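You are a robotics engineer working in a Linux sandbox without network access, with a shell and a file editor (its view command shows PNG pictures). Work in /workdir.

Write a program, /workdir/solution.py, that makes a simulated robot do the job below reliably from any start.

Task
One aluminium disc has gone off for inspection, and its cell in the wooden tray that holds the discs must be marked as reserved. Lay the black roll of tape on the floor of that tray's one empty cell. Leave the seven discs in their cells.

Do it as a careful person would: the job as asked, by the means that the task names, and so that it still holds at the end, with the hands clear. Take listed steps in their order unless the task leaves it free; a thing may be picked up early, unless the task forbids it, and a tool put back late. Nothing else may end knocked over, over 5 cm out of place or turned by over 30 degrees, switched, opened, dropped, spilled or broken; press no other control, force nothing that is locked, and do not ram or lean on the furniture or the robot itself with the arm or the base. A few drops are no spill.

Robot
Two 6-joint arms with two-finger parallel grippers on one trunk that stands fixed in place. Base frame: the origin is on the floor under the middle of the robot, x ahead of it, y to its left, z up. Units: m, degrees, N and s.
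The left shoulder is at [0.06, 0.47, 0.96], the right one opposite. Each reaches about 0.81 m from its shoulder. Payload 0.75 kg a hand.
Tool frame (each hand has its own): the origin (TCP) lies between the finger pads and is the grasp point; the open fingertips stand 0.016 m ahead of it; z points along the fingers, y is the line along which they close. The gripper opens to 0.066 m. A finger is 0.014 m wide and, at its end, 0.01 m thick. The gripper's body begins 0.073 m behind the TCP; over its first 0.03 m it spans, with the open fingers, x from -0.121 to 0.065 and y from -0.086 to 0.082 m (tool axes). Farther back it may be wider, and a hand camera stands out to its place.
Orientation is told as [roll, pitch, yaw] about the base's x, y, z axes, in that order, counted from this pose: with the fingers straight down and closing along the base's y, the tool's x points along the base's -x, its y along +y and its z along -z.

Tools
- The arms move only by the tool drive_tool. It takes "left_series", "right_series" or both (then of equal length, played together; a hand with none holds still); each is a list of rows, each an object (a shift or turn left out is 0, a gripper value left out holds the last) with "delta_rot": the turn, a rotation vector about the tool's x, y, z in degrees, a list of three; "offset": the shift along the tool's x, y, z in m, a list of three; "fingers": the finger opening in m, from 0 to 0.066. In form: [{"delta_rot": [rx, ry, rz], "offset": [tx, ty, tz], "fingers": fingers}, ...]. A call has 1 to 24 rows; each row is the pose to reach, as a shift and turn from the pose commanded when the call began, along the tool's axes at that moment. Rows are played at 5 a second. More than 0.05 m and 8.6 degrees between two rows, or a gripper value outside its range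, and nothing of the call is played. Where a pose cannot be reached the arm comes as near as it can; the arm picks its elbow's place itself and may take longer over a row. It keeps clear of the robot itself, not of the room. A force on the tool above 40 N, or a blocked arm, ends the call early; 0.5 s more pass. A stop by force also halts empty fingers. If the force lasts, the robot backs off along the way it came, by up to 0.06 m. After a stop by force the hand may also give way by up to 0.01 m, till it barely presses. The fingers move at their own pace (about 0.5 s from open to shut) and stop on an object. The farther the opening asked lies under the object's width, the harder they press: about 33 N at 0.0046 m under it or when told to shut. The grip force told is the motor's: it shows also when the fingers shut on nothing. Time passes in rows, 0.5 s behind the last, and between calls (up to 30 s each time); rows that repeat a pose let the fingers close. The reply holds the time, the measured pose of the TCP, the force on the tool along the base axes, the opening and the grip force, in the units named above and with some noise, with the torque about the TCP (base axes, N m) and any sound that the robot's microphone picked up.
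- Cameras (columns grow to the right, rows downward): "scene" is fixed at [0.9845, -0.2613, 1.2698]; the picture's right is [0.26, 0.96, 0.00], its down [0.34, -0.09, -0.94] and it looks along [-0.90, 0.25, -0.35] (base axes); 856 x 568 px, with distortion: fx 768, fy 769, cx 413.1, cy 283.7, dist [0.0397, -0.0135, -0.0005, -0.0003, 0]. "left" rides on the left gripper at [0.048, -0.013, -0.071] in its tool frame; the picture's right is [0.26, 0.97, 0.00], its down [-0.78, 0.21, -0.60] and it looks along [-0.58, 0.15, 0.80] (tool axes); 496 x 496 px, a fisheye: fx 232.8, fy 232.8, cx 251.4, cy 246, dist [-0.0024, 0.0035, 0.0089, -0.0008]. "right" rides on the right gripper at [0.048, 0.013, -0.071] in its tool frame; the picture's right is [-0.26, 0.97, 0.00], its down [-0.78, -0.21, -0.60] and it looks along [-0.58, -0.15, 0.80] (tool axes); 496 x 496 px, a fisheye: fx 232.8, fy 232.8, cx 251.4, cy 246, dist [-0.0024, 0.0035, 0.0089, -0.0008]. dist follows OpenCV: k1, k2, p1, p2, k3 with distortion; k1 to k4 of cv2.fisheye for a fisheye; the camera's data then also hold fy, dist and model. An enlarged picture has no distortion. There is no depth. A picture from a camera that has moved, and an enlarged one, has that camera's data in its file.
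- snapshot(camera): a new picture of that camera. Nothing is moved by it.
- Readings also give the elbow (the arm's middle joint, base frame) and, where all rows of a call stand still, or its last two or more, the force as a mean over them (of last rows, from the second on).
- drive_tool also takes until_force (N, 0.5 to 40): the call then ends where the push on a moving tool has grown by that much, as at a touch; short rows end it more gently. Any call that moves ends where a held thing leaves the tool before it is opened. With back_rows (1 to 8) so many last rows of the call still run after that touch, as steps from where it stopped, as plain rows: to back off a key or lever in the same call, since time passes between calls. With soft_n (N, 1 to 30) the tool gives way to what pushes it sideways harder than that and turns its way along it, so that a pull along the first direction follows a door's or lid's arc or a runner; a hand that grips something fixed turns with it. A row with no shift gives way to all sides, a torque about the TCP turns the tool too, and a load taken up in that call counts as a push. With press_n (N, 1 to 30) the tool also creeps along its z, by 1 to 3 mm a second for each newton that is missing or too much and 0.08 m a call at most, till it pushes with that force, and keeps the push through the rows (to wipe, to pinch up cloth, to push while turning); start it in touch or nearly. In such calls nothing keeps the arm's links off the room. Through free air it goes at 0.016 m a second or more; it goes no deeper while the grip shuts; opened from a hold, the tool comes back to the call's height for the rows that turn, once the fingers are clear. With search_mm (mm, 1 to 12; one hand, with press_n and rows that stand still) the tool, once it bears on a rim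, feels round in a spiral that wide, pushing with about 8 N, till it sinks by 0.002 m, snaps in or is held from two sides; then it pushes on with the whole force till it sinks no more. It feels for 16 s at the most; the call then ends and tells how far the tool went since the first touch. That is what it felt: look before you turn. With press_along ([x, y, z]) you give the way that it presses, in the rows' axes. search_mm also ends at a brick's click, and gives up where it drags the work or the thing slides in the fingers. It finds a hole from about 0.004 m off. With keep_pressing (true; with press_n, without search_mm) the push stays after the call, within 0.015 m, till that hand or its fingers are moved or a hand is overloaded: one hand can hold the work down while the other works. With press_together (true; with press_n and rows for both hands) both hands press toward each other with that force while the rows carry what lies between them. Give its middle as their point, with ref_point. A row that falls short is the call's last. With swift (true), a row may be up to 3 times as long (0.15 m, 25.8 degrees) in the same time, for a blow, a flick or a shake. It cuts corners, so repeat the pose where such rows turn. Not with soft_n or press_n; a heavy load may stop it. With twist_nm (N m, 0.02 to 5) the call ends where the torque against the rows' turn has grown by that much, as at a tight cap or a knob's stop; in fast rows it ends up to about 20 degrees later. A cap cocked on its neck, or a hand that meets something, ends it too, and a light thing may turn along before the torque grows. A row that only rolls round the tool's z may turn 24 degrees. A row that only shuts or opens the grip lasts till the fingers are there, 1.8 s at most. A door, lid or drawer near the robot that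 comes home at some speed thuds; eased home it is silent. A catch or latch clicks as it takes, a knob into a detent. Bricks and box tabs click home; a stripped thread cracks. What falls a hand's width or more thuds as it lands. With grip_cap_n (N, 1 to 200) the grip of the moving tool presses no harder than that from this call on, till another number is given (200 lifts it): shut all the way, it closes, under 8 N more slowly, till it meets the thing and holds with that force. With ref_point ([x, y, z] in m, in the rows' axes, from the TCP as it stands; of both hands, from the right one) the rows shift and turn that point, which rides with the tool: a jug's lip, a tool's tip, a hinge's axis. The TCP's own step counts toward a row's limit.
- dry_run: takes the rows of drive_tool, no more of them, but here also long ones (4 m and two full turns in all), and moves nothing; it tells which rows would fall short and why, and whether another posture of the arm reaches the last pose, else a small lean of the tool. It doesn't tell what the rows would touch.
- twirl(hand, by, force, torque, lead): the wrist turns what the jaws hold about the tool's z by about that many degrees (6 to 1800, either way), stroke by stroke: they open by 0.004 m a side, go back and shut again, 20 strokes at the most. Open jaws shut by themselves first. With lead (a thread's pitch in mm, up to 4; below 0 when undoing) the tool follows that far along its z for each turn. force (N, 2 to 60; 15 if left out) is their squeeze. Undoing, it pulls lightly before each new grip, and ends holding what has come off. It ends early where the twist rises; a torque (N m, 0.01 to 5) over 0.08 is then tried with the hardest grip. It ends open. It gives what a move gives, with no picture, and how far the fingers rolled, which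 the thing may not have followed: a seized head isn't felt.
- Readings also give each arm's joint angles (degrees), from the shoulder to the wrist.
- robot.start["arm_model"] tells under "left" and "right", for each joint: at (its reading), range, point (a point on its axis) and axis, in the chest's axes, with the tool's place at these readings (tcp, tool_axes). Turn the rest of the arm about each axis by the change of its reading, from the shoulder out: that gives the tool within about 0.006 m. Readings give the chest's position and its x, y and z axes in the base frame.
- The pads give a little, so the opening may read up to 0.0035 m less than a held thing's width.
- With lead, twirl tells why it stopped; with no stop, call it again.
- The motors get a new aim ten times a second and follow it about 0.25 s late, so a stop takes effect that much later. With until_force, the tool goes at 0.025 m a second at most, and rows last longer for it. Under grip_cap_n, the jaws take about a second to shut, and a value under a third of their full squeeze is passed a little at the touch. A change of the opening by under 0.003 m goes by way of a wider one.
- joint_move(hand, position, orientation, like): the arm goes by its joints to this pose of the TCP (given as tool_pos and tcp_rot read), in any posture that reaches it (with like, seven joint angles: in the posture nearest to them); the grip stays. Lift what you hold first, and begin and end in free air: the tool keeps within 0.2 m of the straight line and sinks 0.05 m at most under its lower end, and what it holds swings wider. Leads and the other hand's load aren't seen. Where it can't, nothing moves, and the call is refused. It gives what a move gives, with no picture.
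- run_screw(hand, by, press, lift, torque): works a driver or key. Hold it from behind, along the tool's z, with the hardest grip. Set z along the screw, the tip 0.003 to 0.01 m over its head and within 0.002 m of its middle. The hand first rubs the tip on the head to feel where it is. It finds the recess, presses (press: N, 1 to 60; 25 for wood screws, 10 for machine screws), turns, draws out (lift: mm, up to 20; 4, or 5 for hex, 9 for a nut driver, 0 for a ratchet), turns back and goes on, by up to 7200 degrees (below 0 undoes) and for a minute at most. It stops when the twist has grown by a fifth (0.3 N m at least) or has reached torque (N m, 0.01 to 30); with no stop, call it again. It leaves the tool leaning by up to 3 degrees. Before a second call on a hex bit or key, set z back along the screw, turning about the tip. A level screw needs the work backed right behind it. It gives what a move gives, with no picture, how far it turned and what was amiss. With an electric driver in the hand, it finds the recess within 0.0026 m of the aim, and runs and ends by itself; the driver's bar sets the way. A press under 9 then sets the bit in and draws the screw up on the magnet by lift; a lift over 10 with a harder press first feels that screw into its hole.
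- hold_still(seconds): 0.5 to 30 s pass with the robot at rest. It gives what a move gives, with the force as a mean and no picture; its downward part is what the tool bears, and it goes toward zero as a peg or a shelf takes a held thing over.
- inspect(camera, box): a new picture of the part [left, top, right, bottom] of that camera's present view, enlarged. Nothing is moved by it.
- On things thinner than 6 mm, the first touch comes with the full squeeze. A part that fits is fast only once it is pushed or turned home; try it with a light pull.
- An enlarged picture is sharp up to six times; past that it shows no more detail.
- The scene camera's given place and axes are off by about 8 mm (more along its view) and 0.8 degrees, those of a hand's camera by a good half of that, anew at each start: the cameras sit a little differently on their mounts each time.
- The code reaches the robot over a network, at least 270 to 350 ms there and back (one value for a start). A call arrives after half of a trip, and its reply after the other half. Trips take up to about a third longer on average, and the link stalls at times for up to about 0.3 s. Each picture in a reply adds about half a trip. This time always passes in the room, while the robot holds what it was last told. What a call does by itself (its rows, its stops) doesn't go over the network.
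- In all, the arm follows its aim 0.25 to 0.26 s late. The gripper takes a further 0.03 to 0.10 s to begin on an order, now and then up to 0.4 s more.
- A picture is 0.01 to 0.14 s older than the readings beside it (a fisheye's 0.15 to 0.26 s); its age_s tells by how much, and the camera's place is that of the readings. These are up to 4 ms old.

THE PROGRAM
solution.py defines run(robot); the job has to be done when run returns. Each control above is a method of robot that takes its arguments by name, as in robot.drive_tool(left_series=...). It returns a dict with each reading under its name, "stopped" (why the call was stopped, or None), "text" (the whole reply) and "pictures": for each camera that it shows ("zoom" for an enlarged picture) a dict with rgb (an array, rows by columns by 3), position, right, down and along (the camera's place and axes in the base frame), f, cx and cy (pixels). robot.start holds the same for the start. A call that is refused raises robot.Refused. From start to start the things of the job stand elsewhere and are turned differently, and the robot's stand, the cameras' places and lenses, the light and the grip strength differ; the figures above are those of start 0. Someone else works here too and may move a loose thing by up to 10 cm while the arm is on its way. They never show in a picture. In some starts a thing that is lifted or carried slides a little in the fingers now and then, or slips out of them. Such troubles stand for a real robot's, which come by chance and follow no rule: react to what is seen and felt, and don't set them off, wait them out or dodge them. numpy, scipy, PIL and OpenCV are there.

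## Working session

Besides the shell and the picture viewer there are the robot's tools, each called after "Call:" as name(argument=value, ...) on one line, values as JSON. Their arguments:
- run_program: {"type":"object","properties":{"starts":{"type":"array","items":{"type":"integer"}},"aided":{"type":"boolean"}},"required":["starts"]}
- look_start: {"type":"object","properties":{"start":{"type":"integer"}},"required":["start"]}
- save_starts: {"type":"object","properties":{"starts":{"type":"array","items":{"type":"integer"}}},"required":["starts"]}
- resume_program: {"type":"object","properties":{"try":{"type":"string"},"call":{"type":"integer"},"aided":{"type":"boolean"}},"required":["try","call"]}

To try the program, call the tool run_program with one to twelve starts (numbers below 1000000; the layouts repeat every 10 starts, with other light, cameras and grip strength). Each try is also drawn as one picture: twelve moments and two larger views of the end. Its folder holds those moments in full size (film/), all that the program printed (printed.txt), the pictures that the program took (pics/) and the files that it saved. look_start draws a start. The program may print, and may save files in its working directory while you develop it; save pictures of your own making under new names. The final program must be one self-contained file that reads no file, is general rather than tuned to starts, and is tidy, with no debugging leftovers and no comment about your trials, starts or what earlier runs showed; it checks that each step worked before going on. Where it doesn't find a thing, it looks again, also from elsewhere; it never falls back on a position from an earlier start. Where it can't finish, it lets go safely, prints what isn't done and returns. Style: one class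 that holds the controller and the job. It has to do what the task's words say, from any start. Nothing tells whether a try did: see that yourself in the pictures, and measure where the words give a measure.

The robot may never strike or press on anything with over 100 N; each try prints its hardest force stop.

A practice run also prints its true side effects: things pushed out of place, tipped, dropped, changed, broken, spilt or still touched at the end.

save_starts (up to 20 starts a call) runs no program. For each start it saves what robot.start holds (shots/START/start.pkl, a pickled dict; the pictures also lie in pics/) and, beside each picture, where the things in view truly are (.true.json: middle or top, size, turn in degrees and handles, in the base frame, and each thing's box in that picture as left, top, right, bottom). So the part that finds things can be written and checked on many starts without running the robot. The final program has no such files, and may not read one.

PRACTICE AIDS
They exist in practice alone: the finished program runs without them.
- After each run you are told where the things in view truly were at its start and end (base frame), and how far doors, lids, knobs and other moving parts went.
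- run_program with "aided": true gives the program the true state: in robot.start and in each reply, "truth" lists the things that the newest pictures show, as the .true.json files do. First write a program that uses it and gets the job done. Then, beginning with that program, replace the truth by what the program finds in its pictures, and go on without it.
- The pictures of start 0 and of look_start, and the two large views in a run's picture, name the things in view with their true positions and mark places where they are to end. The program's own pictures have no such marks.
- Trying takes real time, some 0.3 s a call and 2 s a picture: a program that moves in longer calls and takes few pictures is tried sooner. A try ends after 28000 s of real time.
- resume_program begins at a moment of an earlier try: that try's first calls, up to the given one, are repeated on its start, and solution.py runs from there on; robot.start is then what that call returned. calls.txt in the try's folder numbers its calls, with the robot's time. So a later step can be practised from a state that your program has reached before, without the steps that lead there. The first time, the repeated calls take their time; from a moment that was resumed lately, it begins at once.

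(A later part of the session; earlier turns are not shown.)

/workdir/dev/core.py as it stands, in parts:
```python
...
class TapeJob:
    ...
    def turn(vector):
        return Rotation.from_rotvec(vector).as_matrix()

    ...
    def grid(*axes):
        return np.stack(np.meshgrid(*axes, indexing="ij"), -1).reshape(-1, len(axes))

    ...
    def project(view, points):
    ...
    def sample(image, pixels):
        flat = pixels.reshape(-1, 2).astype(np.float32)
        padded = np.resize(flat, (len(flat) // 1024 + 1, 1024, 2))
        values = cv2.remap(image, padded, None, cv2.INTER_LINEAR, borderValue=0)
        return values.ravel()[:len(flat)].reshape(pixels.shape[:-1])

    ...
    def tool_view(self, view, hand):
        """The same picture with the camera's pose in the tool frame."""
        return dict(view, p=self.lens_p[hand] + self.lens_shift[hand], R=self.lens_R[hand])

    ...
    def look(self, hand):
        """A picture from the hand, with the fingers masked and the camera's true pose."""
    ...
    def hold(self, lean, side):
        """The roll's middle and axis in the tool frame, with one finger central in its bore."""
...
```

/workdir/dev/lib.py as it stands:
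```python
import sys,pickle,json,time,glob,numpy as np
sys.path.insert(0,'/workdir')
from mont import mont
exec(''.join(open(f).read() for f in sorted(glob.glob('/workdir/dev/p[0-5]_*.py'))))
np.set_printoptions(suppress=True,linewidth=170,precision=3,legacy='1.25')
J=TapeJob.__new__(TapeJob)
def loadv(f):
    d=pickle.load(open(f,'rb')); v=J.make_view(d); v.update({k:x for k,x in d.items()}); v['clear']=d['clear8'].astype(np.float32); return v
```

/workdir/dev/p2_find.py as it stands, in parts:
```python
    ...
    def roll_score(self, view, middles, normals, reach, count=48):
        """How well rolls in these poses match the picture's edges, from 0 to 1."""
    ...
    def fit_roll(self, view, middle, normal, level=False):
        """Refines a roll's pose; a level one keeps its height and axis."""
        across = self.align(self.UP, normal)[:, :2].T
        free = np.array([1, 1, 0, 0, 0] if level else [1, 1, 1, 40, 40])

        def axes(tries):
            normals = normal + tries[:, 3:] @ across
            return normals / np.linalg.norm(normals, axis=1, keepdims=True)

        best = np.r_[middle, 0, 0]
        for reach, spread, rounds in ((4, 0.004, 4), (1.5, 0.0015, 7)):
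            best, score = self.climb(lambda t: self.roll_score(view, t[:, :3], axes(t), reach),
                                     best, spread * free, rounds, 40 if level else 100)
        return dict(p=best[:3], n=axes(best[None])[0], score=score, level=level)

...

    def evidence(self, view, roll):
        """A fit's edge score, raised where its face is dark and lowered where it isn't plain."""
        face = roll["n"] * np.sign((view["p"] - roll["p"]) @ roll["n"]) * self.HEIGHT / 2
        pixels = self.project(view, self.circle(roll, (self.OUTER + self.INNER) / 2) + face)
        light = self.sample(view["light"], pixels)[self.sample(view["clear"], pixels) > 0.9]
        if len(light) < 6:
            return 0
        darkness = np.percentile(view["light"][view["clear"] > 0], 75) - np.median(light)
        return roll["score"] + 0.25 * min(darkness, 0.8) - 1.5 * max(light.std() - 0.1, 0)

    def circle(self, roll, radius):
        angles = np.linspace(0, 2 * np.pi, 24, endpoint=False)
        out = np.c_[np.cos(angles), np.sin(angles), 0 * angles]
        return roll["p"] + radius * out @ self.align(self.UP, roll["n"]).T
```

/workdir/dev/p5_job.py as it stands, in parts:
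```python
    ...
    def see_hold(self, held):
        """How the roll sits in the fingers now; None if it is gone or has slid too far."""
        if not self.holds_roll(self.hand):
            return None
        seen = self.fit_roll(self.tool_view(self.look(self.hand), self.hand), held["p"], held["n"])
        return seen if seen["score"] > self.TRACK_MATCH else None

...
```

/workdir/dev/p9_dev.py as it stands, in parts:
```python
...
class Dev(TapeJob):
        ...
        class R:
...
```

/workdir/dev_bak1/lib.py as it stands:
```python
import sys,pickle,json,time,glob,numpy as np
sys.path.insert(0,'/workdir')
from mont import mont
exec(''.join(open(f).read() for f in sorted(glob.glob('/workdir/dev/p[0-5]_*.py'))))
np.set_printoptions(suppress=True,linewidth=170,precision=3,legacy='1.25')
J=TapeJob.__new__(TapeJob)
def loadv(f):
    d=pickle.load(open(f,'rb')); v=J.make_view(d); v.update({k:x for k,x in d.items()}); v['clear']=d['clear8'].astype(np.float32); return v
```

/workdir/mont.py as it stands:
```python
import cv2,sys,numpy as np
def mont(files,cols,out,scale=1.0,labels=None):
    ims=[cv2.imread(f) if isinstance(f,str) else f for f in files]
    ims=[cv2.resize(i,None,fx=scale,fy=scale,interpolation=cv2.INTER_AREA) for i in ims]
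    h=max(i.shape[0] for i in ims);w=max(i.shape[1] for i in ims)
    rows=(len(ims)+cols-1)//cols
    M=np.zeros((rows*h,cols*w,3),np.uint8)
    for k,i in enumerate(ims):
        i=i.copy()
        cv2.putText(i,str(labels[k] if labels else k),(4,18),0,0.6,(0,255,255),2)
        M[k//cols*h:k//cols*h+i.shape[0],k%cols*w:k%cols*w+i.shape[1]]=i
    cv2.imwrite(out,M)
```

```bash
cd /workdir; for s in 18 15 11; do echo == $s; grep -B3 -A1 -E "^PICK False" runs/009_start$s/log.txt | cut -c1-190; done; cut -c1-160 runs/009_start13/log.txt | sed -n 12,80p; awk '/PICK True/,0' runs/009_start15/log.txt | cut -c1-160
```

```text
== 18
LOWER left 0.5
LOOK v03 #27 right True tool [ 0.289 -0.064  0.953] E [-1.2  1.  -0.6] dz 1.6 lens [ 1.3  1.3 -6.9] 0.7 TAPE [0.327, -0.061, 0.909] 0
TRACK [-59.8  12.5   0.5] 0.15
PICK False 0.0403
  drive #28 r 50.6 by [ 0.  0. 42.] err [ -0.7  -0.6 -17. ] 2.2 F [-1.5, -1.6, -7.7] w 0.0403 
== 15
LOWER left 0.1
LOOK v03 #28 left True tool [0.558 0.154 0.955] E [-0.5 -2.3  3.4] dz 4.2 lens [  5.6   0.4 -11.1] 0.75 TAPE [0.475, 0.114, 0.909] 0
TRACK [67.9  7.2  0.5] 0.13
PICK False 0.0402
  drive #29 l 52.9 by [ 0.  0. 41.] err [ -1.4   0.3 -27.5] 2.5 F [-0.2, 0.5, -8.4] w 0.0402 
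== 11
LOWER left -1.1
LOOK v03 #24 right True tool [0.415 0.048 0.953] E [-1.3 -1.9 -1.9] dz 4.8 lens [-10.1  -3.6   2.9] 0.58 TAPE [0.405, 0.004, 0.909] 0
TRACK [ 7.2 66.4  0.5] 0.14
PICK False 0.0397
  drive #25 r 47.1 by [ 0.  0. 42.] err [-0.7 -0.6 -8.4] 0.7 F [-1.0, -2.5, -8.2] w 0.0397 
INCELL False [162.2  22.9 -18.5]
PLAN ('right', 'sc', 0.93, 'lean', 10.0, 'side', 1.0, 'swing', 0, array([ 0.514, -0.093,  0.928])) cpu 2.2
  drive #9 r 23.0 by [ 3. -5.  0.] err [-2.4  2.5 -0.5] 0.5 F [-17.8, -23.5, -13.4] w 0.04 
  drive #10 r 24.9 by [  5.   0. -16.] err [  1.4   2.5 -11.2] 1.1 F [6.9, 11.1, 4.3] w 0.04 
  drive #11 r 26.3 by [-1. -3. -9.] err [ 1.4  0.9 -8.1] 0.9 F [20.0, 28.4, 9.7] w 0.04 
  drive #12 r 27.8 by [ 0.  0. -5.] err [-0.2 -0.4 -0.5] 0.1 F [14.5, 21.6, 4.8] w 0.04 
  drive #13 r 29.2 by [ 0.  0. -5.] err [ 0.3  0.8 -0.6] 0.0 F [21.0, 27.7, 7.5] w 0.04 
  drive #14 r 30.6 by [ 0.  0. -5.] err [ 0.2 -0.4  0.3] 0.0 F [21.8, 28.4, 8.7] w 0.04 
  drive #15 r 31.8 by [ 0.  0. -4.] err [ 0.2  0.4 -0.5] 0.1 F [19.6, 28.2, 7.1] w 0.04 
LOWER left -0.5
LOOK v02 #16 right True tool [ 0.404 -0.008  0.984] E [1.5 2.8 0.9] dz -4.5 lens [-1.5  5.5 -1.3] 0.68 TAPE [0.383, -0.001, 0.909] 0
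TRACK [-1.3  4.8  0.5] 0.72
  drive #17 r 34.2 by [ 0.  0. -8.] err [-0.3 -0.5  0.7] 0.0 F [20.4, 27.3, 6.9] w 0.04 
  drive #18 r 35.6 by [ 0.  0. -6.] err [-0.3 -0.6 -0.7] 0.0 F [19.4, 27.3, 6.3] w 0.04 
  drive #19 r 37.1 by [ 0.  0. -5.] err [ 0.1 -0.1  0. ] 0.1 F [20.9, 26.7, 6.5] w 0.04 
  drive #20 r 38.5 by [ 0.  0. -5.] err [0.  0.5 0. ] 0.0 F [19.6, 25.6, 4.6] w 0.04 
  drive #21 r 39.9 by [ 0.  0. -5.] err [0.2 0.3 0.3] 0.1 F [18.1, 25.5, 4.8] w 0.04 
  drive #22 r 41.2 by [ 0.  0. -3.] err [-0.1 -0.3  0. ] 0.0 F [18.9, 24.6, 5.5] w 0.04 
LOWER left -0.8
LOOK v03 #23 right True tool [ 0.404 -0.009  0.953] E [1.5 3.  0.8] dz -3.9 lens [-1.5  5.5 -1.3] 0.68 TAPE [0.383, -0.001, 0.909] 0
TRACK [-1.9  5.   0.5] 0.69
  drive #24 r 43.5 by [ 0.  0. -7.] err [0.4 0.5 2.6] 0.2 F [17.4, 22.5, 3.4] w 0.04 
  drive #25 r 45.0 by [ 0.  0. -6.] err [-0.3 -0.3 -0.2] 0.1 F [18.5, 23.1, 3.6] w 0.04 
  drive #26 r 46.4 by [ 0.  0. -5.] err [-0.1 -0.3  0.6] 0.0 F [17.7, 23.0, 2.4] w 0.04 
  drive #27 r 47.9 by [ 0.  0. -5.] err [0.1 0.3 1.6] 0.2 F [15.4, 21.7, 4.3] w 0.04 
  drive #28 r 49.3 by [ 0.  0. -5.] err [ 0.  -0.3  0.8] 0.1 F [14.9, 19.2, 3.3] w 0.04 
  drive #29 r 50.8 by [ 0.  0. -5.] err [0.5 0.6 2.8] 0.3 F [13.2, 18.0, 2.9] w 0.04 
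  drive #30 r 52.0 by [ 0.  0. -4.] err [-0.2 -0.6 -0.4] 0.1 F [13.5, 17.0, 2.1] w 0.04 
LOWER left -0.4
PICK True 0.0173
  drive #32 r 56.3 by [ 0.  0. 70.] err [-1.3 -1.1  3.8] 0.4 F [-11.8, -15.8, -10.0] w 0.0173 
LOOK v04 #33 right True tool [ 0.403 -0.011  0.996] E [1.7 2.4 0.9] dz -4.2 lens [-1.5  5.5 -1.3] 0.68 TAPE [0.385, 0.0, 0.983] 1
TRACK inhand 0.77
HOLD [ 0.2 26.4 13.6] was [ 3.4 24.5 13.2] lean 9.6 side -0.3 sc 0.77 err [-2.6  5.3 -0.8] tilt 0.2
WAY (0.97, 'swing', -30, 'extra', 0.0, array([-0.,  0.,  0.]))
  drive #34 r 58.7 by [ 16. -16.   0.] err [ 0.   2.4 -3.9] 0.4 F [15.7, 20.0, 6.2] w 0.0173 
  drive #35 r 60.1 by [ 16. -16.   0.] err [-0.3  1.3 -6.9] 0.8 F [21.2, 25.1, 6.3] w 0.0172 
  drive #36 r 61.5 by [ 16. -16.   6.] err [ 1.  -0.8 -2. ] 0.3 F [22.0, 24.1, 5.3] w 0.0172 
  drive #37 r 62.9 by [ 16. -16.   2.] err [-1.9 -1.1 -1.7] 0.7 F [0.2, 0.8, -7.6] w 0.0172 
  drive #38 r 64.3 by [ 17. -16.   2.] err [-0.6  0.3  0.3] 0.2 F [7.0, 6.7, -3.6] w 0.0172 
  drive #39 r 65.8 by [ 17. -16.   0.] err [-0.  -0.9 13.5] 1.2 F [-12.3, -8.7, -8.1] w 0.0172 
  drive #40 r 67.2 by [ 17. -15.   0.] err [-2.2 -1.   8.6] 0.9 F [-23.7, -18.9, -11.0] w 0.0172 
TRAYMOVED False 3
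  drive #42 r 69.3 by [ 0.  0. -9.] err [2.4 0.9 0.3] 0.1 F [8.3, 7.4, 7.2] w 0.0172 
  drive #43 r 70.8 by [ 0.  0. -7.] err [ 0.4 -0.8 -6.8] 0.7 F [14.4, 12.8, 7.6] w 0.0172 
  drive #44 r 72.3 by [ 0.  0. -5.] err [-0.3  0.1 -2.8] 0.4 F [12.0, 11.1, 4.6] w 0.0172 
  drive #45 r 73.7 by [ 0.  0. -5.] err [ 0.4  0.2 -2.4] 0.1 F [19.6, 15.7, 5.8] w 0.0172 
LOWER left -2.4
LOOK v05 #46 right True tool [ 0.517 -0.12   0.978] E [2.4 1.6 0.9] dz -2.9 lens [-1.5  5.5 -1.3] 0.68 TAPE [0.516, -0.099, 0.965] 2
TRACK inhand 0.79
HOLD [ 0.4 26.2 12.5] was [ 0.2 26.4 13.6] lean 7.1 side -1.7 sc 0.79 err [-1.6  4.7  0.1] tilt 3.0
  drive #47 r 76.2 by [ 0.  0. -7.] err [ 0.4  0.2 -1. ] 0.1 F [18.9, 15.8, 5.9] w 0.0172 
  drive #48 r 77.6 by [ 0.  0. -5.] err [ 0.1 -0.1  0.5] 0.1 F [18.8, 15.6, 5.8] w 0.0171 
  drive #49 r 79.2 by [ 0.  0. -5.] err [ 0.4  0.2 -0.3] 0.1 F [15.4, 13.3, 4.0] w 0.0171 
  drive #50 r 80.6 by [ 0.  0. -5.] err [-0.3 -0.1 -0.6] 0.1 F [19.7, 16.6, 4.8] w 0.0171 
  drive #51 r 82.1 by [ 0.  0. -5.] err [0.8 0.4 2.2] 0.4 F [22.0, 18.4, 8.5] w 0.0171 
  drive #52 r 83.3 by [ 0.  0. -3.] err [ 0.  -0.1  3. ] 0.2 F [21.3, 16.7, 9.7] w 0.0171 
  drive #53 r 84.7 by [ 0.  0. -3.] err [0.  0.  2.9] 0.4 F [19.0, 15.9, 10.0] w 0.0171 
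LOWER left 2.2
LAY True 0.0171
  drive #55 r 87.6 by [ 0.  0. 49.] err [-1.2 -1.7  9.8] 1.0 F [-24.1, -18.8, -11.0] w 0.0316 
  drive #57 r 90.3 by [0. 0. 9.] err [-0.5 -0.3 -0.5] 0.1 F [-24.3, -19.3, -10.7] w 0.0659 
  drive #58 r 92.7 by [-16.   1.  87.] err [  2.6   5.2 -18.4] 1.4 F [24.1, 19.4, 11.7] w 0.0659 
LOOK v06 #59 right True tool [ 0.503 -0.116  1.083] E [1.1 2.6 0.8] dz -5.0 lens [-1.5  5.5 -0.9] 0.71 TAPE [0.517, -0.098, 0.937] 0
FIND cell fisheye (array([ 0.515, -0.093,  0.928]), 'err', array([-1.2, -0.1,  0. ]), 'sc', 0.57, 7)
FIND roll fisheye (array([ 0.516, -0.095,  0.938]), 'err', array([-1. ,  3.1,  0.5]), 'sc', 0.78, True, array([0., 0., 1.]))
LOOK v07 #61 right True tool [ 0.503 -0.117  1.084] E [1.2 2.6 0.8] dz -4.8 lens [-1.5  5.5 -0.8] 0.71 TAPE [0.517, -0.098, 0.937] 0
FIND roll fisheye (array([ 0.516, -0.095,  0.938]), 'err', array([-1. ,  3.2,  0.5]), 'sc', 0.78, True, array([0., 0., 1.]))
INCELL True [-2.   0.5  9.5]
PICK True 0.0195
  drive #67 l 115.0 by [ 0.  0. 71.] err [ -1.1   1.7 -24.3] 2.4 F [-0.2, -0.1, -9.7] w 0.0195 
  drive #68 l 116.9 by [ 1. -2. 24.] err [-0.6  0.3  0.1] 0.1 F [0.8, 0.3, -9.9] w 0.0195 
LOOK v09 #69 left True tool [0.461 0.101 0.994] E [ 0.4 -2.3  3.5] dz 3.8 lens [  5.6   0.4 -11.1] 0.76 TAPE [0.476, 0.113, 0.982] 1
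TRACK inhand 0.46
HOLD [ 6.3 25.9 15.3] was [ 9.2 24.5 11.4] lean 52.8 side 1.0 sc 0.46 err [ 8.8  2.7 -3.7] tilt 1.4
WAY (0.8, 'swing', -15, 'extra', -4.0, array([3.306, 2.252, 0.   ]))
  drive #70 l 119.4 by [ 17. -15.   2.] err [-3.2 -0.5 20.2] 2.0 F [-12.1, 8.6, -3.8] w 0.0198 
  drive #71 l 120.8 by [ 18. -15.   0.] err [-0.4  0.4  0.6] 0.2 F [-12.0, 9.7, -3.6] w 0.0198 
  drive #72 l 122.4 by [ 18. -15.   0.] err [ 1.2  0.2 -1.2] 0.3 F [-13.5, 10.5, -3.3] w 0.0198 
  drive #73 l 123.8 by [ 18. -16.   0.] err [-0.9 -1.1 -0.9] 0.2 F [-14.9, 11.8, -4.5] w 0.0198 
  drive #74 l 125.3 by [ 18. -15.   0.] err [2.3 1.  1.3] 0.2 F [-18.0, 13.2, -4.6] w 0.0198 
  drive #75 l 126.8 by [ 17. -16.   0.] err [ 0.6 -1.6 -0.6] 0.4 F [-18.7, 15.0, -5.7] w 0.0198 
  drive #76 l 128.3 by [ 16. -14.   0.] err [-0.6 -0.9 -0.3] 0.1 F [-25.1, 18.2, -7.1] w 0.0197 
TRAYMOVED False 2
  drive #78 l 130.5 by [ 0.  0. -8.] err [ 1.2  0.4 -2.9] 0.2 F [9.6, -8.5, 5.1] w 0.0198 
  drive #79 l 132.0 by [ 0.  0. -5.] err [ 0.2 -0.2  0.6] 0.0 F [9.6, -7.7, 4.2] w 0.0198 
  drive #80 l 133.3 by [ 0.  0. -5.] err [-0.2  0.6 -5.5] 0.4 F [13.4, -11.1, 4.9] w 0.0198 
  drive #81 l 134.6 by [ 0.  0. -5.] err [ 0.2 -0.2 -1. ] 0.1 F [12.8, -12.1, 3.9] w 0.0198 
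LOWER left -0.6
LOOK v10 #82 left True tool [ 0.584 -0.008  0.982] E [-1.1 -2.3  3.3] dz 3.7 lens [  5.6   0.4 -11.1] 0.76 TAPE [0.606, 0.002, 0.971] 4
TRACK inhand 0.62
HOLD [ 5.5 25.2 12.7] was [ 6.3 25.9 15.3] lean 50.3 side -0.7 sc 0.62 err [ 3.1  0.7 -1.2] tilt 3.3
  drive #83 l 137.0 by [ 0.  0. -7.] err [-0.3  0.3 -1.4] 0.1 F [14.3, -12.3, 4.1] w 0.0198 
  drive #84 l 138.5 by [ 0.  0. -5.] err [-0.5  0.2 -1.7] 0.2 F [17.2, -13.1, 3.3] w 0.0198 
  drive #85 l 139.7 by [ 0.  0. -5.] err [ 0.8 -0.2  4.8] 0.4 F [12.2, -9.8, 4.6] w 0.0198 
  drive #86 l 141.0 by [ 0.  0. -5.] err [ 0.3 -0.2  0.8] 0.1 F [13.1, -9.2, 3.7] w 0.0198 
  drive #87 l 142.2 by [ 0.  0. -5.] err [ 0.  -0.1  1.6] 0.1 F [9.8, -7.9, 4.0] w 0.0198 
  drive #88 l 143.5 by [ 0.  0. -5.] err [ 0.3 -0.5  3.3] 0.3 F [8.2, -6.3, 3.7] w 0.0198 
  drive #89 l 144.8 by [ 0.  0. -4.] err [0.  0.1 1.4] 0.1 F [6.8, -5.5, 4.3] w 0.0198 
  drive #90 l 146.1 by [ 0.  0. -3.] err [-0.1  0.   0.7] 0.0 F [6.3, -5.4, 4.8] w 0.0198 
LOWER left -0.9
LAY True 0.0198
  drive #92 l 149.3 by [ 0.  0. 45.] err [ -0.9   1.  -11.7] 0.8 F [-14.7, 11.6, -6.7] w 0.0306 
  drive #93 l 150.6 by [ 1. -1. 12.] err [-0.1 -0.8  4.5] 0.4 F [-18.6, 14.6, -6.5] w 0.0306 
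  drive #95 l 153.4 by [ 0.  0. 16.] err [-0.1  0.5  7.7] 0.8 F [-22.8, 17.1, -6.0] w 0.0658 
  drive #96 l 155.3 by [-36.  73.  59.] err [  0.7  -3.8 -18.8] 1.5 F [13.4, -11.8, 1.4] w 0.0658 
LOOK v11 #97 left True tool [0.549 0.061 1.064] E [-0.4 -2.4  3.4] dz 3.6 lens [  5.6   0.4 -11.1] 0.76 TAPE [0.606, 0.002, 0.937] 0
FIND cell fisheye (array([ 0.606, -0.001,  0.928]), 'err', array([0.3, 2.8, 0. ]), 'sc', 0.55, 7)
FIND roll fisheye (array([0.608, 0.006, 0.938]), 'err', array([1.6, 3.7, 0.5]), 'sc', 0.82, True, array([0., 0., 1.]))
  drive #99 l 159.6 by [21. -9.  0.] err [-3.3  3.9 20.7] 1.6 F [-20.5, 16.1, -9.7] w 0.0658 
LOOK v12 #100 left True tool [0.568 0.056 1.086] E [-0.3 -2.3  3.4] dz 3.9 lens [  5.6   0.4 -11.1] 0.76 TAPE [0.606, 0.002, 0.937] 0
FIND roll fisheye (array([0.608, 0.005, 0.938]), 'err', array([2.1, 3.4, 0.5]), 'sc', 0.86, True, array([0., 0., 1.]))
INCELL True [ 3.4 -6.   9.5]
  drive #101 l 165.7 by [-288.  313.  115.] err [ 4.9  0.2 -5.9] 0.4 F [8.3, -6.6, 8.3] w 0.0658 
Done: the roll lies in the empty cell.
```

```bash
cd /workdir && grep -h -B1 "TRACK inhand" runs/009*/log.txt | grep -v "^--" | cut -c1-20 | paste - - ; cat > dev/t_hold.py <<'E'
from lib import *
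ims=[];L=[]
for a in sys.argv[1:]:
    d,ks=a.split(':')
    for k in ks.split(','):
        v=loadv(f'runs/{d}/v{int(k):02d}.pkl'); p,R=v['tool']; t=v['truth']['insulating tape roll']
        iv=dict(v,p=v['lens'][0],R=v['lens'][1])
        q=R.T@(np.array(t['centre'])-p); q[1]=np.sign(q[1])*.0265
        h=J.fit_roll(iv,q,R.T@J.UP); im=v['rgb'][:,:,::-1].copy()
        im=(255*(im/255.)**.6).astype(np.uint8)
        for r,s in ((J.OUTER,1),(J.OUTER,-1),(J.INNER,1)):
            for x in J.project(iv,J.circle(h,r)+s*h['n']*J.HEIGHT/2): cv2.circle(im,tuple(np.round(x).astype(int)),1,(0,0,255) if J.sample(v['clear'],x[None])[0]>.5 else (255,0,0),-1)
        ims.append(im[60:360,100:400]);L.append(f"{d[9:]}:{k} {h['score']:.2f}")
mont(ims,min(4,len(ims)),'m1.png',1.3,L)
E
python3 dev/t_hold.py 009_start15:9,10 009_start14:4,5 008_start14:13,14 009_start12:4,5
```

```text
LOOK v09 #68 right T	TRACK inhand 0.8
LOOK v10 #85 right T	TRACK inhand 0.8
LOOK v04 #30 right T	TRACK inhand 0.64
LOOK v05 #44 right T	TRACK inhand 0.77
LOOK v04 #33 right T	TRACK inhand 0.77
LOOK v05 #46 right T	TRACK inhand 0.79
LOOK v04 #33 right T	TRACK inhand 0.47
LOOK v05 #50 right F	TRACK inhand 0.69
LOOK v06 #64 right T	TRACK inhand 0.75
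LOOK v09 #69 left Tr	TRACK inhand 0.46
LOOK v10 #82 left Tr	TRACK inhand 0.62
LOOK v09 #69 right T	TRACK inhand 0.78
LOOK v10 #82 right T	TRACK inhand 0.75
```

View /workdir/m1.png

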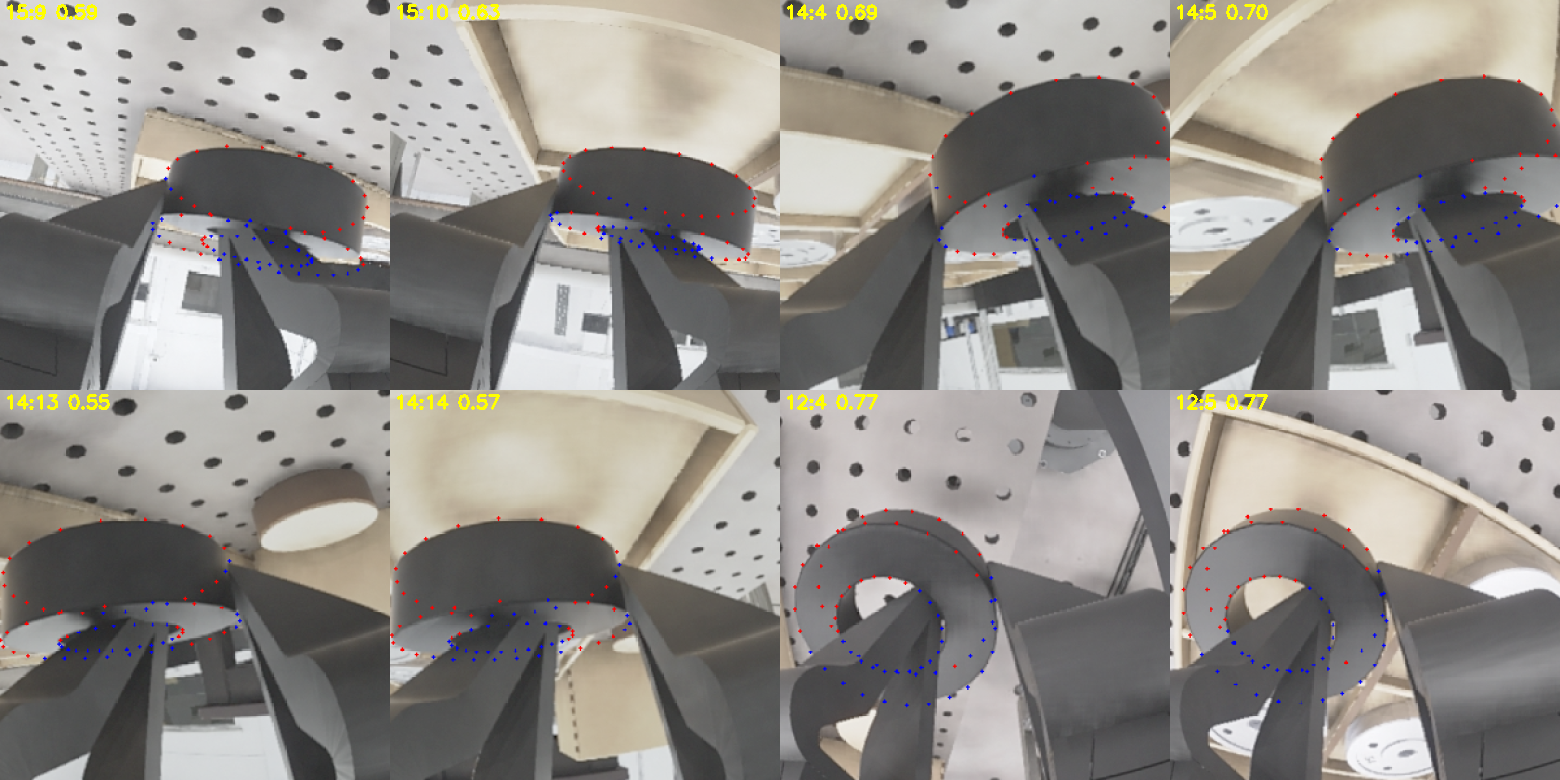

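```bash
cd /workdir && python3 - <<'E'
s=open('dev/p2_find.py').read()
s=s.replace('''        for reach, spread, rounds in ((4, 0.004, 4), (1.5, 0.0015, 7)):
''','''        wide = max(4, 0.0035 * view["f"] / np.linalg.norm(middle - view["p"]))
        for reach, spread, rounds in ((wide, 0.004, 4), (wide / 2, 0.002, 4), (1.5, 0.001, 6)):
''')
s=s.replace('''    def evidence(self''','''    def fit_hold(self, view, held):
        """The roll's pose in the tool frame; it may have slid along the pads or turned on them."""
        slides = self.grid(np.arange(-0.016, 0.017, 0.004), [0.0], np.arange(-0.008, 0.021, 0.004))
        middle = held["p"] * [1, 0, 1] + [0, np.sign(held["p"][1]) * (self.OUTER + self.INNER) / 2, 0]
        guesses = [(np.inf, held["p"], held["n"])]
        for angle in np.radians(np.arange(-40, 41, 8)):
            normal = self.turn([0, angle, 0]) @ held["n"]
            scores = self.roll_score(view, middle + slides, np.tile(normal, (len(slides), 1)), 8)
            guesses.append((scores.max(), middle + slides[scores.argmax()], normal))
        guesses.sort(key=lambda guess: -guess[0])
        return max((self.fit_roll(view, *guess[1:]) for guess in guesses[:4]), key=lambda fit: fit["score"])

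    def evidence(self''')
open('dev/p2_find.py','w').write(s)
s=open('dev/p5_job.py').read()
s=s.replace('''self.fit_roll(self.tool_view(self.look(self.hand), self.hand), held["p"], held["n"])''','''self.fit_hold(self.tool_view(self.look(self.hand), self.hand), held)''')
open('dev/p5_job.py','w').write(s)
E
cat > dev/t_hold2.py <<'E'
from lib import *
from multiprocessing import Pool
def one(f):
    v=loadv(f); p,R=v['tool']; t=v['truth']['insulating tape roll']
    if not .011<v['opening']<.028: return
    iv=dict(v,p=v['lens'][0],R=v['lens'][1]); q=R.T@(np.array(t['centre'])-p); n=R.T@J.UP
    lean=np.degrees(np.arctan2(-n[0],-n[2])); held=J.hold(lean,np.sign(q[1])); out=[f[5:-4],'lean',round(lean),'tilt',t['tilt']]
    rng=np.random.default_rng(1)
    for k in range(4):
        h=dict(p=held['p']+(k>0)*rng.uniform(-1,1,3)*[.01,0,.007],n=J.turn([0,(k>0)*rng.uniform(-.4,.4),0])@held['n'])
        t0=time.time(); r=J.fit_hold(iv,h); out+=['|',(r['p']*1000).round(0),round(np.degrees(np.arctan2(-r['n'][0],-r['n'][2]))),round(np.degrees(np.arcsin(r['n'][1]))),round(float(r['score']),2)]
    return ' '.join(map(str,out+[round(time.time()-t0,1)]))
with Pool(2) as P:
    for o in P.imap(one,sys.argv[1:]):
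        if o: print(o,flush=True)
E
export OMP_NUM_THREADS=1 OPENBLAS_NUM_THREADS=1; python3 dev/t_hold2.py runs/009*/v*.pkl runs/006*/v*.pkl runs/008_start1[4679]/v*.pkl
```

```text
009_start11/v09 lean 37 tilt 0 | [ 5. 25. 13.] 37 0 0.8 | [ 5. 26. 13.] 37 0 0.81 | [ 5. 25. 13.] 37 0 0.8 | [ 5. 26. 13.] 37 0 0.81 0.5
009_start11/v10 lean 37 tilt 1 | [ 5. 26. 13.] 37 0 0.8 | [ 5. 26. 13.] 37 0 0.8 | [ 5. 26. 13.] 37 0 0.8 | [ 5. 26. 13.] 37 0 0.8 0.5
009_start12/v04 lean 0 tilt 2 | [  0. -27.  11.] -4 0 0.76 | [ -0. -27.  11.] -4 0 0.76 | [ -0. -27.  12.] -4 0 0.75 | [ -0. -27.  12.] -4 1 0.76 0.5
009_start12/v05 lean 2 tilt 5 | [  0. -26.  11.] -3 -1 0.76 | [  0. -27.  11.] -3 0 0.77 | [  0. -27.  12.] -3 1 0.76 | [  0. -27.  12.] -3 0 0.77 0.5
009_start13/v04 lean 9 tilt 1 | [ 0. 26. 13.] 9 -1 0.78 | [ 0. 26. 13.] 9 -1 0.77 | [ 0. 27. 13.] 8 1 0.77 | [ 0. 26. 13.] 9 -1 0.78 0.5
009_start13/v05 lean 10 tilt 2 | [ 0. 26. 13.] 7 -2 0.79 | [ 0. 26. 13.] 7 -2 0.78 | [ 0. 26. 12.] 7 -1 0.79 | [ 0. 26. 13.] 7 -1 0.78 0.7
009_start14/v04 lean 42 tilt 1 | [ 3. 25. 10.] 41 0 0.7 | [ 3. 25. 10.] 41 0 0.69 | [ 3. 25. 10.] 41 0 0.69 | [ 3. 25. 10.] 41 0 0.69 0.6
009_start14/v05 lean 47 tilt 6 | [ 3. 25. 10.] 41 0 0.71 | [ 3. 25. 10.] 40 0 0.7 | [ 3. 25. 10.] 40 0 0.71 | [ 3. 25. 10.] 40 0 0.71 0.5
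009_start14/v06 lean 38 tilt 2 | [ 3. 25. 10.] 40 0 0.76 | [ 3. 25. 10.] 40 0 0.76 | [ 3. 25. 10.] 40 0 0.75 | [ 3. 25. 10.] 40 0 0.76 0.5
009_start15/v09 lean 52 tilt 1 | [ 6. 24. 11.] 51 0 0.64 | [ 6. 25. 11.] 51 0 0.64 | [ 6. 25. 11.] 51 0 0.64 | [ 6. 25. 12.] 51 0 0.64 0.5
009_start15/v10 lean 48 tilt 4 | [ 6. 25. 12.] 50 0 0.62 | [ 5. 25. 13.] 50 0 0.63 | [ 6. 25. 13.] 50 0 0.63 | [ 6. 25. 13.] 51 -1 0.62 0.6
009_start18/v09 lean 10 tilt 0 | [  1. -27.  12.] 10 -1 0.78 | [  1. -27.  12.] 11 0 0.78 | [  1. -27.  12.] 10 -1 0.78 | [  1. -27.  12.] 10 -1 0.78 0.6
009_start18/v10 lean 9 tilt 2 | [  1. -27.  12.] 11 0 0.76 | [  1. -27.  12.] 9 1 0.75 | [  1. -27.  12.] 10 0 0.75 | [  1. -26.  12.] 9 2 0.74 0.6
006_start1/v17 lean 40 tilt 2 | [ 5. 27. 16.] 39 -2 0.71 | [ 4. 26. 16.] 39 -2 0.71 | [ 5. 27. 16.] 39 -2 0.71 | [ 4. 27. 16.] 39 -2 0.71 0.7
006_start1/v18 lean 48 tilt 9 | [ 4. 26. 15.] 38 -1 0.69 | [ 4. 26. 15.] 38 -1 0.69 | [ 5. 27. 16.] 40 -2 0.69 | [ 4. 26. 15.] 37 -2 0.69 0.7
006_start1/v19 lean 48 tilt 9 | [ 5. 27. 16.] 40 -1 0.72 | [ 4. 26. 15.] 38 -1 0.72 | [ 4. 27. 15.] 38 -1 0.72 | [ 5. 26. 15.] 38 -1 0.72 0.5
006_start5/v05 lean 45 tilt 1 | [ 7. 27. 17.] 45 0 0.73 | [ 7. 27. 17.] 45 0 0.73 | [ 7. 27. 17.] 44 0 0.73 | [ 7. 27. 17.] 44 0 0.73 0.5
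006_start5/v06 lean 52 tilt 7 | [ 7. 26. 17.] 44 0 0.68 | [ 7. 26. 16.] 43 1 0.65 | [ 7. 27. 17.] 45 0 0.68 | [ 7. 26. 16.] 44 0 0.68 0.6
006_start5/v07 lean 49 tilt 4 | [ 7. 26. 17.] 45 0 0.75 | [ 7. 26. 17.] 45 0 0.75 | [ 7. 26. 17.] 45 -1 0.75 | [ 7. 26. 17.] 45 -1 0.75 0.5
008_start14/v04 lean 40 tilt 0 | [ 4. 26. 14.] 39 -1 0.73 | [ 4. 26. 14.] 40 -1 0.73 | [ 3. 26. 15.] 39 -1 0.73 | [ 3. 26. 14.] 39 -1 0.73 0.6
008_start14/v13 lean 50 tilt 5 | [  5. -26.  13.] 46 -1 0.6 | [  5. -26.  13.] 46 -1 0.6 | [  6. -25.  13.] 46 -2 0.6 | [  5. -25.  13.] 46 -1 0.6 0.5
008_start14/v14 lean 37 tilt 8 | [  5. -25.  13.] 45 -2 0.69 | [  5. -25.  13.] 46 -2 0.69 | [  5. -25.  13.] 45 -2 0.69 | [  5. -25.  13.] 45 -2 0.69 0.5
008_start16/v08 lean 25 tilt 0 | [ 2. 27. 16.] 25 0 0.71 | [ 2. 27. 15.] 25 0 0.72 | [ 2. 27. 15.] 25 0 0.72 | [ 2. 27. 16.] 25 0 0.72 0.7
008_start16/v09 lean 25 tilt 1 | [ 3. 26. 15.] 25 -1 0.75 | [ 3. 26. 15.] 25 -1 0.75 | [ 3. 26. 15.] 25 -1 0.75 | [ 2. 26. 15.] 25 -2 0.74 0.6
008_start17/v08 lean 15 tilt 1 | [ 1. 27. 13.] 16 0 0.75 | [ 1. 27. 13.] 16 0 0.76 | [ 1. 27. 14.] 16 0 0.76 | [ 1. 27. 14.] 16 1 0.76 0.6
008_start17/v09 lean 15 tilt 1 | [ 1. 27. 14.] 16 0 0.79 | [ 1. 27. 13.] 16 2 0.79 | [ 1. 27. 13.] 16 0 0.78 | [ 1. 27. 14.] 16 2 0.79 0.6
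008_start17/v14 lean 15 tilt 4 | [ 1. 27. 15.] 11 -1 0.78 | [ 1. 27. 15.] 12 -1 0.78 | [ 1. 27. 15.] 11 -1 0.77 | [ 1. 27. 15.] 12 -1 0.78 0.6
008_start17/v15 lean 13 tilt 2 | [ 1. 27. 14.] 10 -6 0.78 | [ 1. 27. 14.] 10 -3 0.79 | [ 1. 27. 13.] 10 -6 0.79 | [ 1. 27. 14.] 10 -3 0.79 0.5
008_start17/v20 lean 17 tilt 3 | [ 1. 27. 15.] 15 1 0.69 | [ 1. 27. 15.] 15 1 0.69 | [ 0. 27. 15.] 15 1 0.69 | [ 1. 26. 13.] 14 -1 0.67 0.6
008_start17/v21 lean 14 tilt 1 | [ 1. 26. 14.] 15 0 0.8 | [ 1. 26. 14.] 16 0 0.8 | [ 1. 26. 14.] 15 0 0.8 | [ 1. 27. 14.] 15 0 0.8 0.5
008_start19/v04 lean 0 tilt 0 | [  1. -26.  12.] -1 0 0.84 | [  0. -26.  12.] -1 0 0.83 | [  1. -26.  12.] -1 0 0.83 | [  0. -26.  12.] -2 0 0.83 0.5
008_start19/v05 lean -1 tilt 1 | [  0. -26.  12.] 0 1 0.87 | [  0. -26.  12.] 0 0 0.88 | [  0. -26.  12.] 0 0 0.87 | [  0. -26.  12.] 0 1 0.87 0.5
008_start19/v10 lean 1 tilt 0 | [  1. -26.  13.] 0 0 0.87 | [  1. -26.  13.] 0 0 0.87 | [  1. -26.  13.] 0 0 0.87 | [  1. -26.  13.] 1 0 0.87 0.5
008_start19/v11 lean 0 tilt 1 | [  1. -27.  13.] 0 0 0.88 | [  1. -27.  13.] 0 0 0.88 | [  1. -27.  13.] 0 0 0.88 | [  1. -26.  13.] 0 0 0.88 0.6
```

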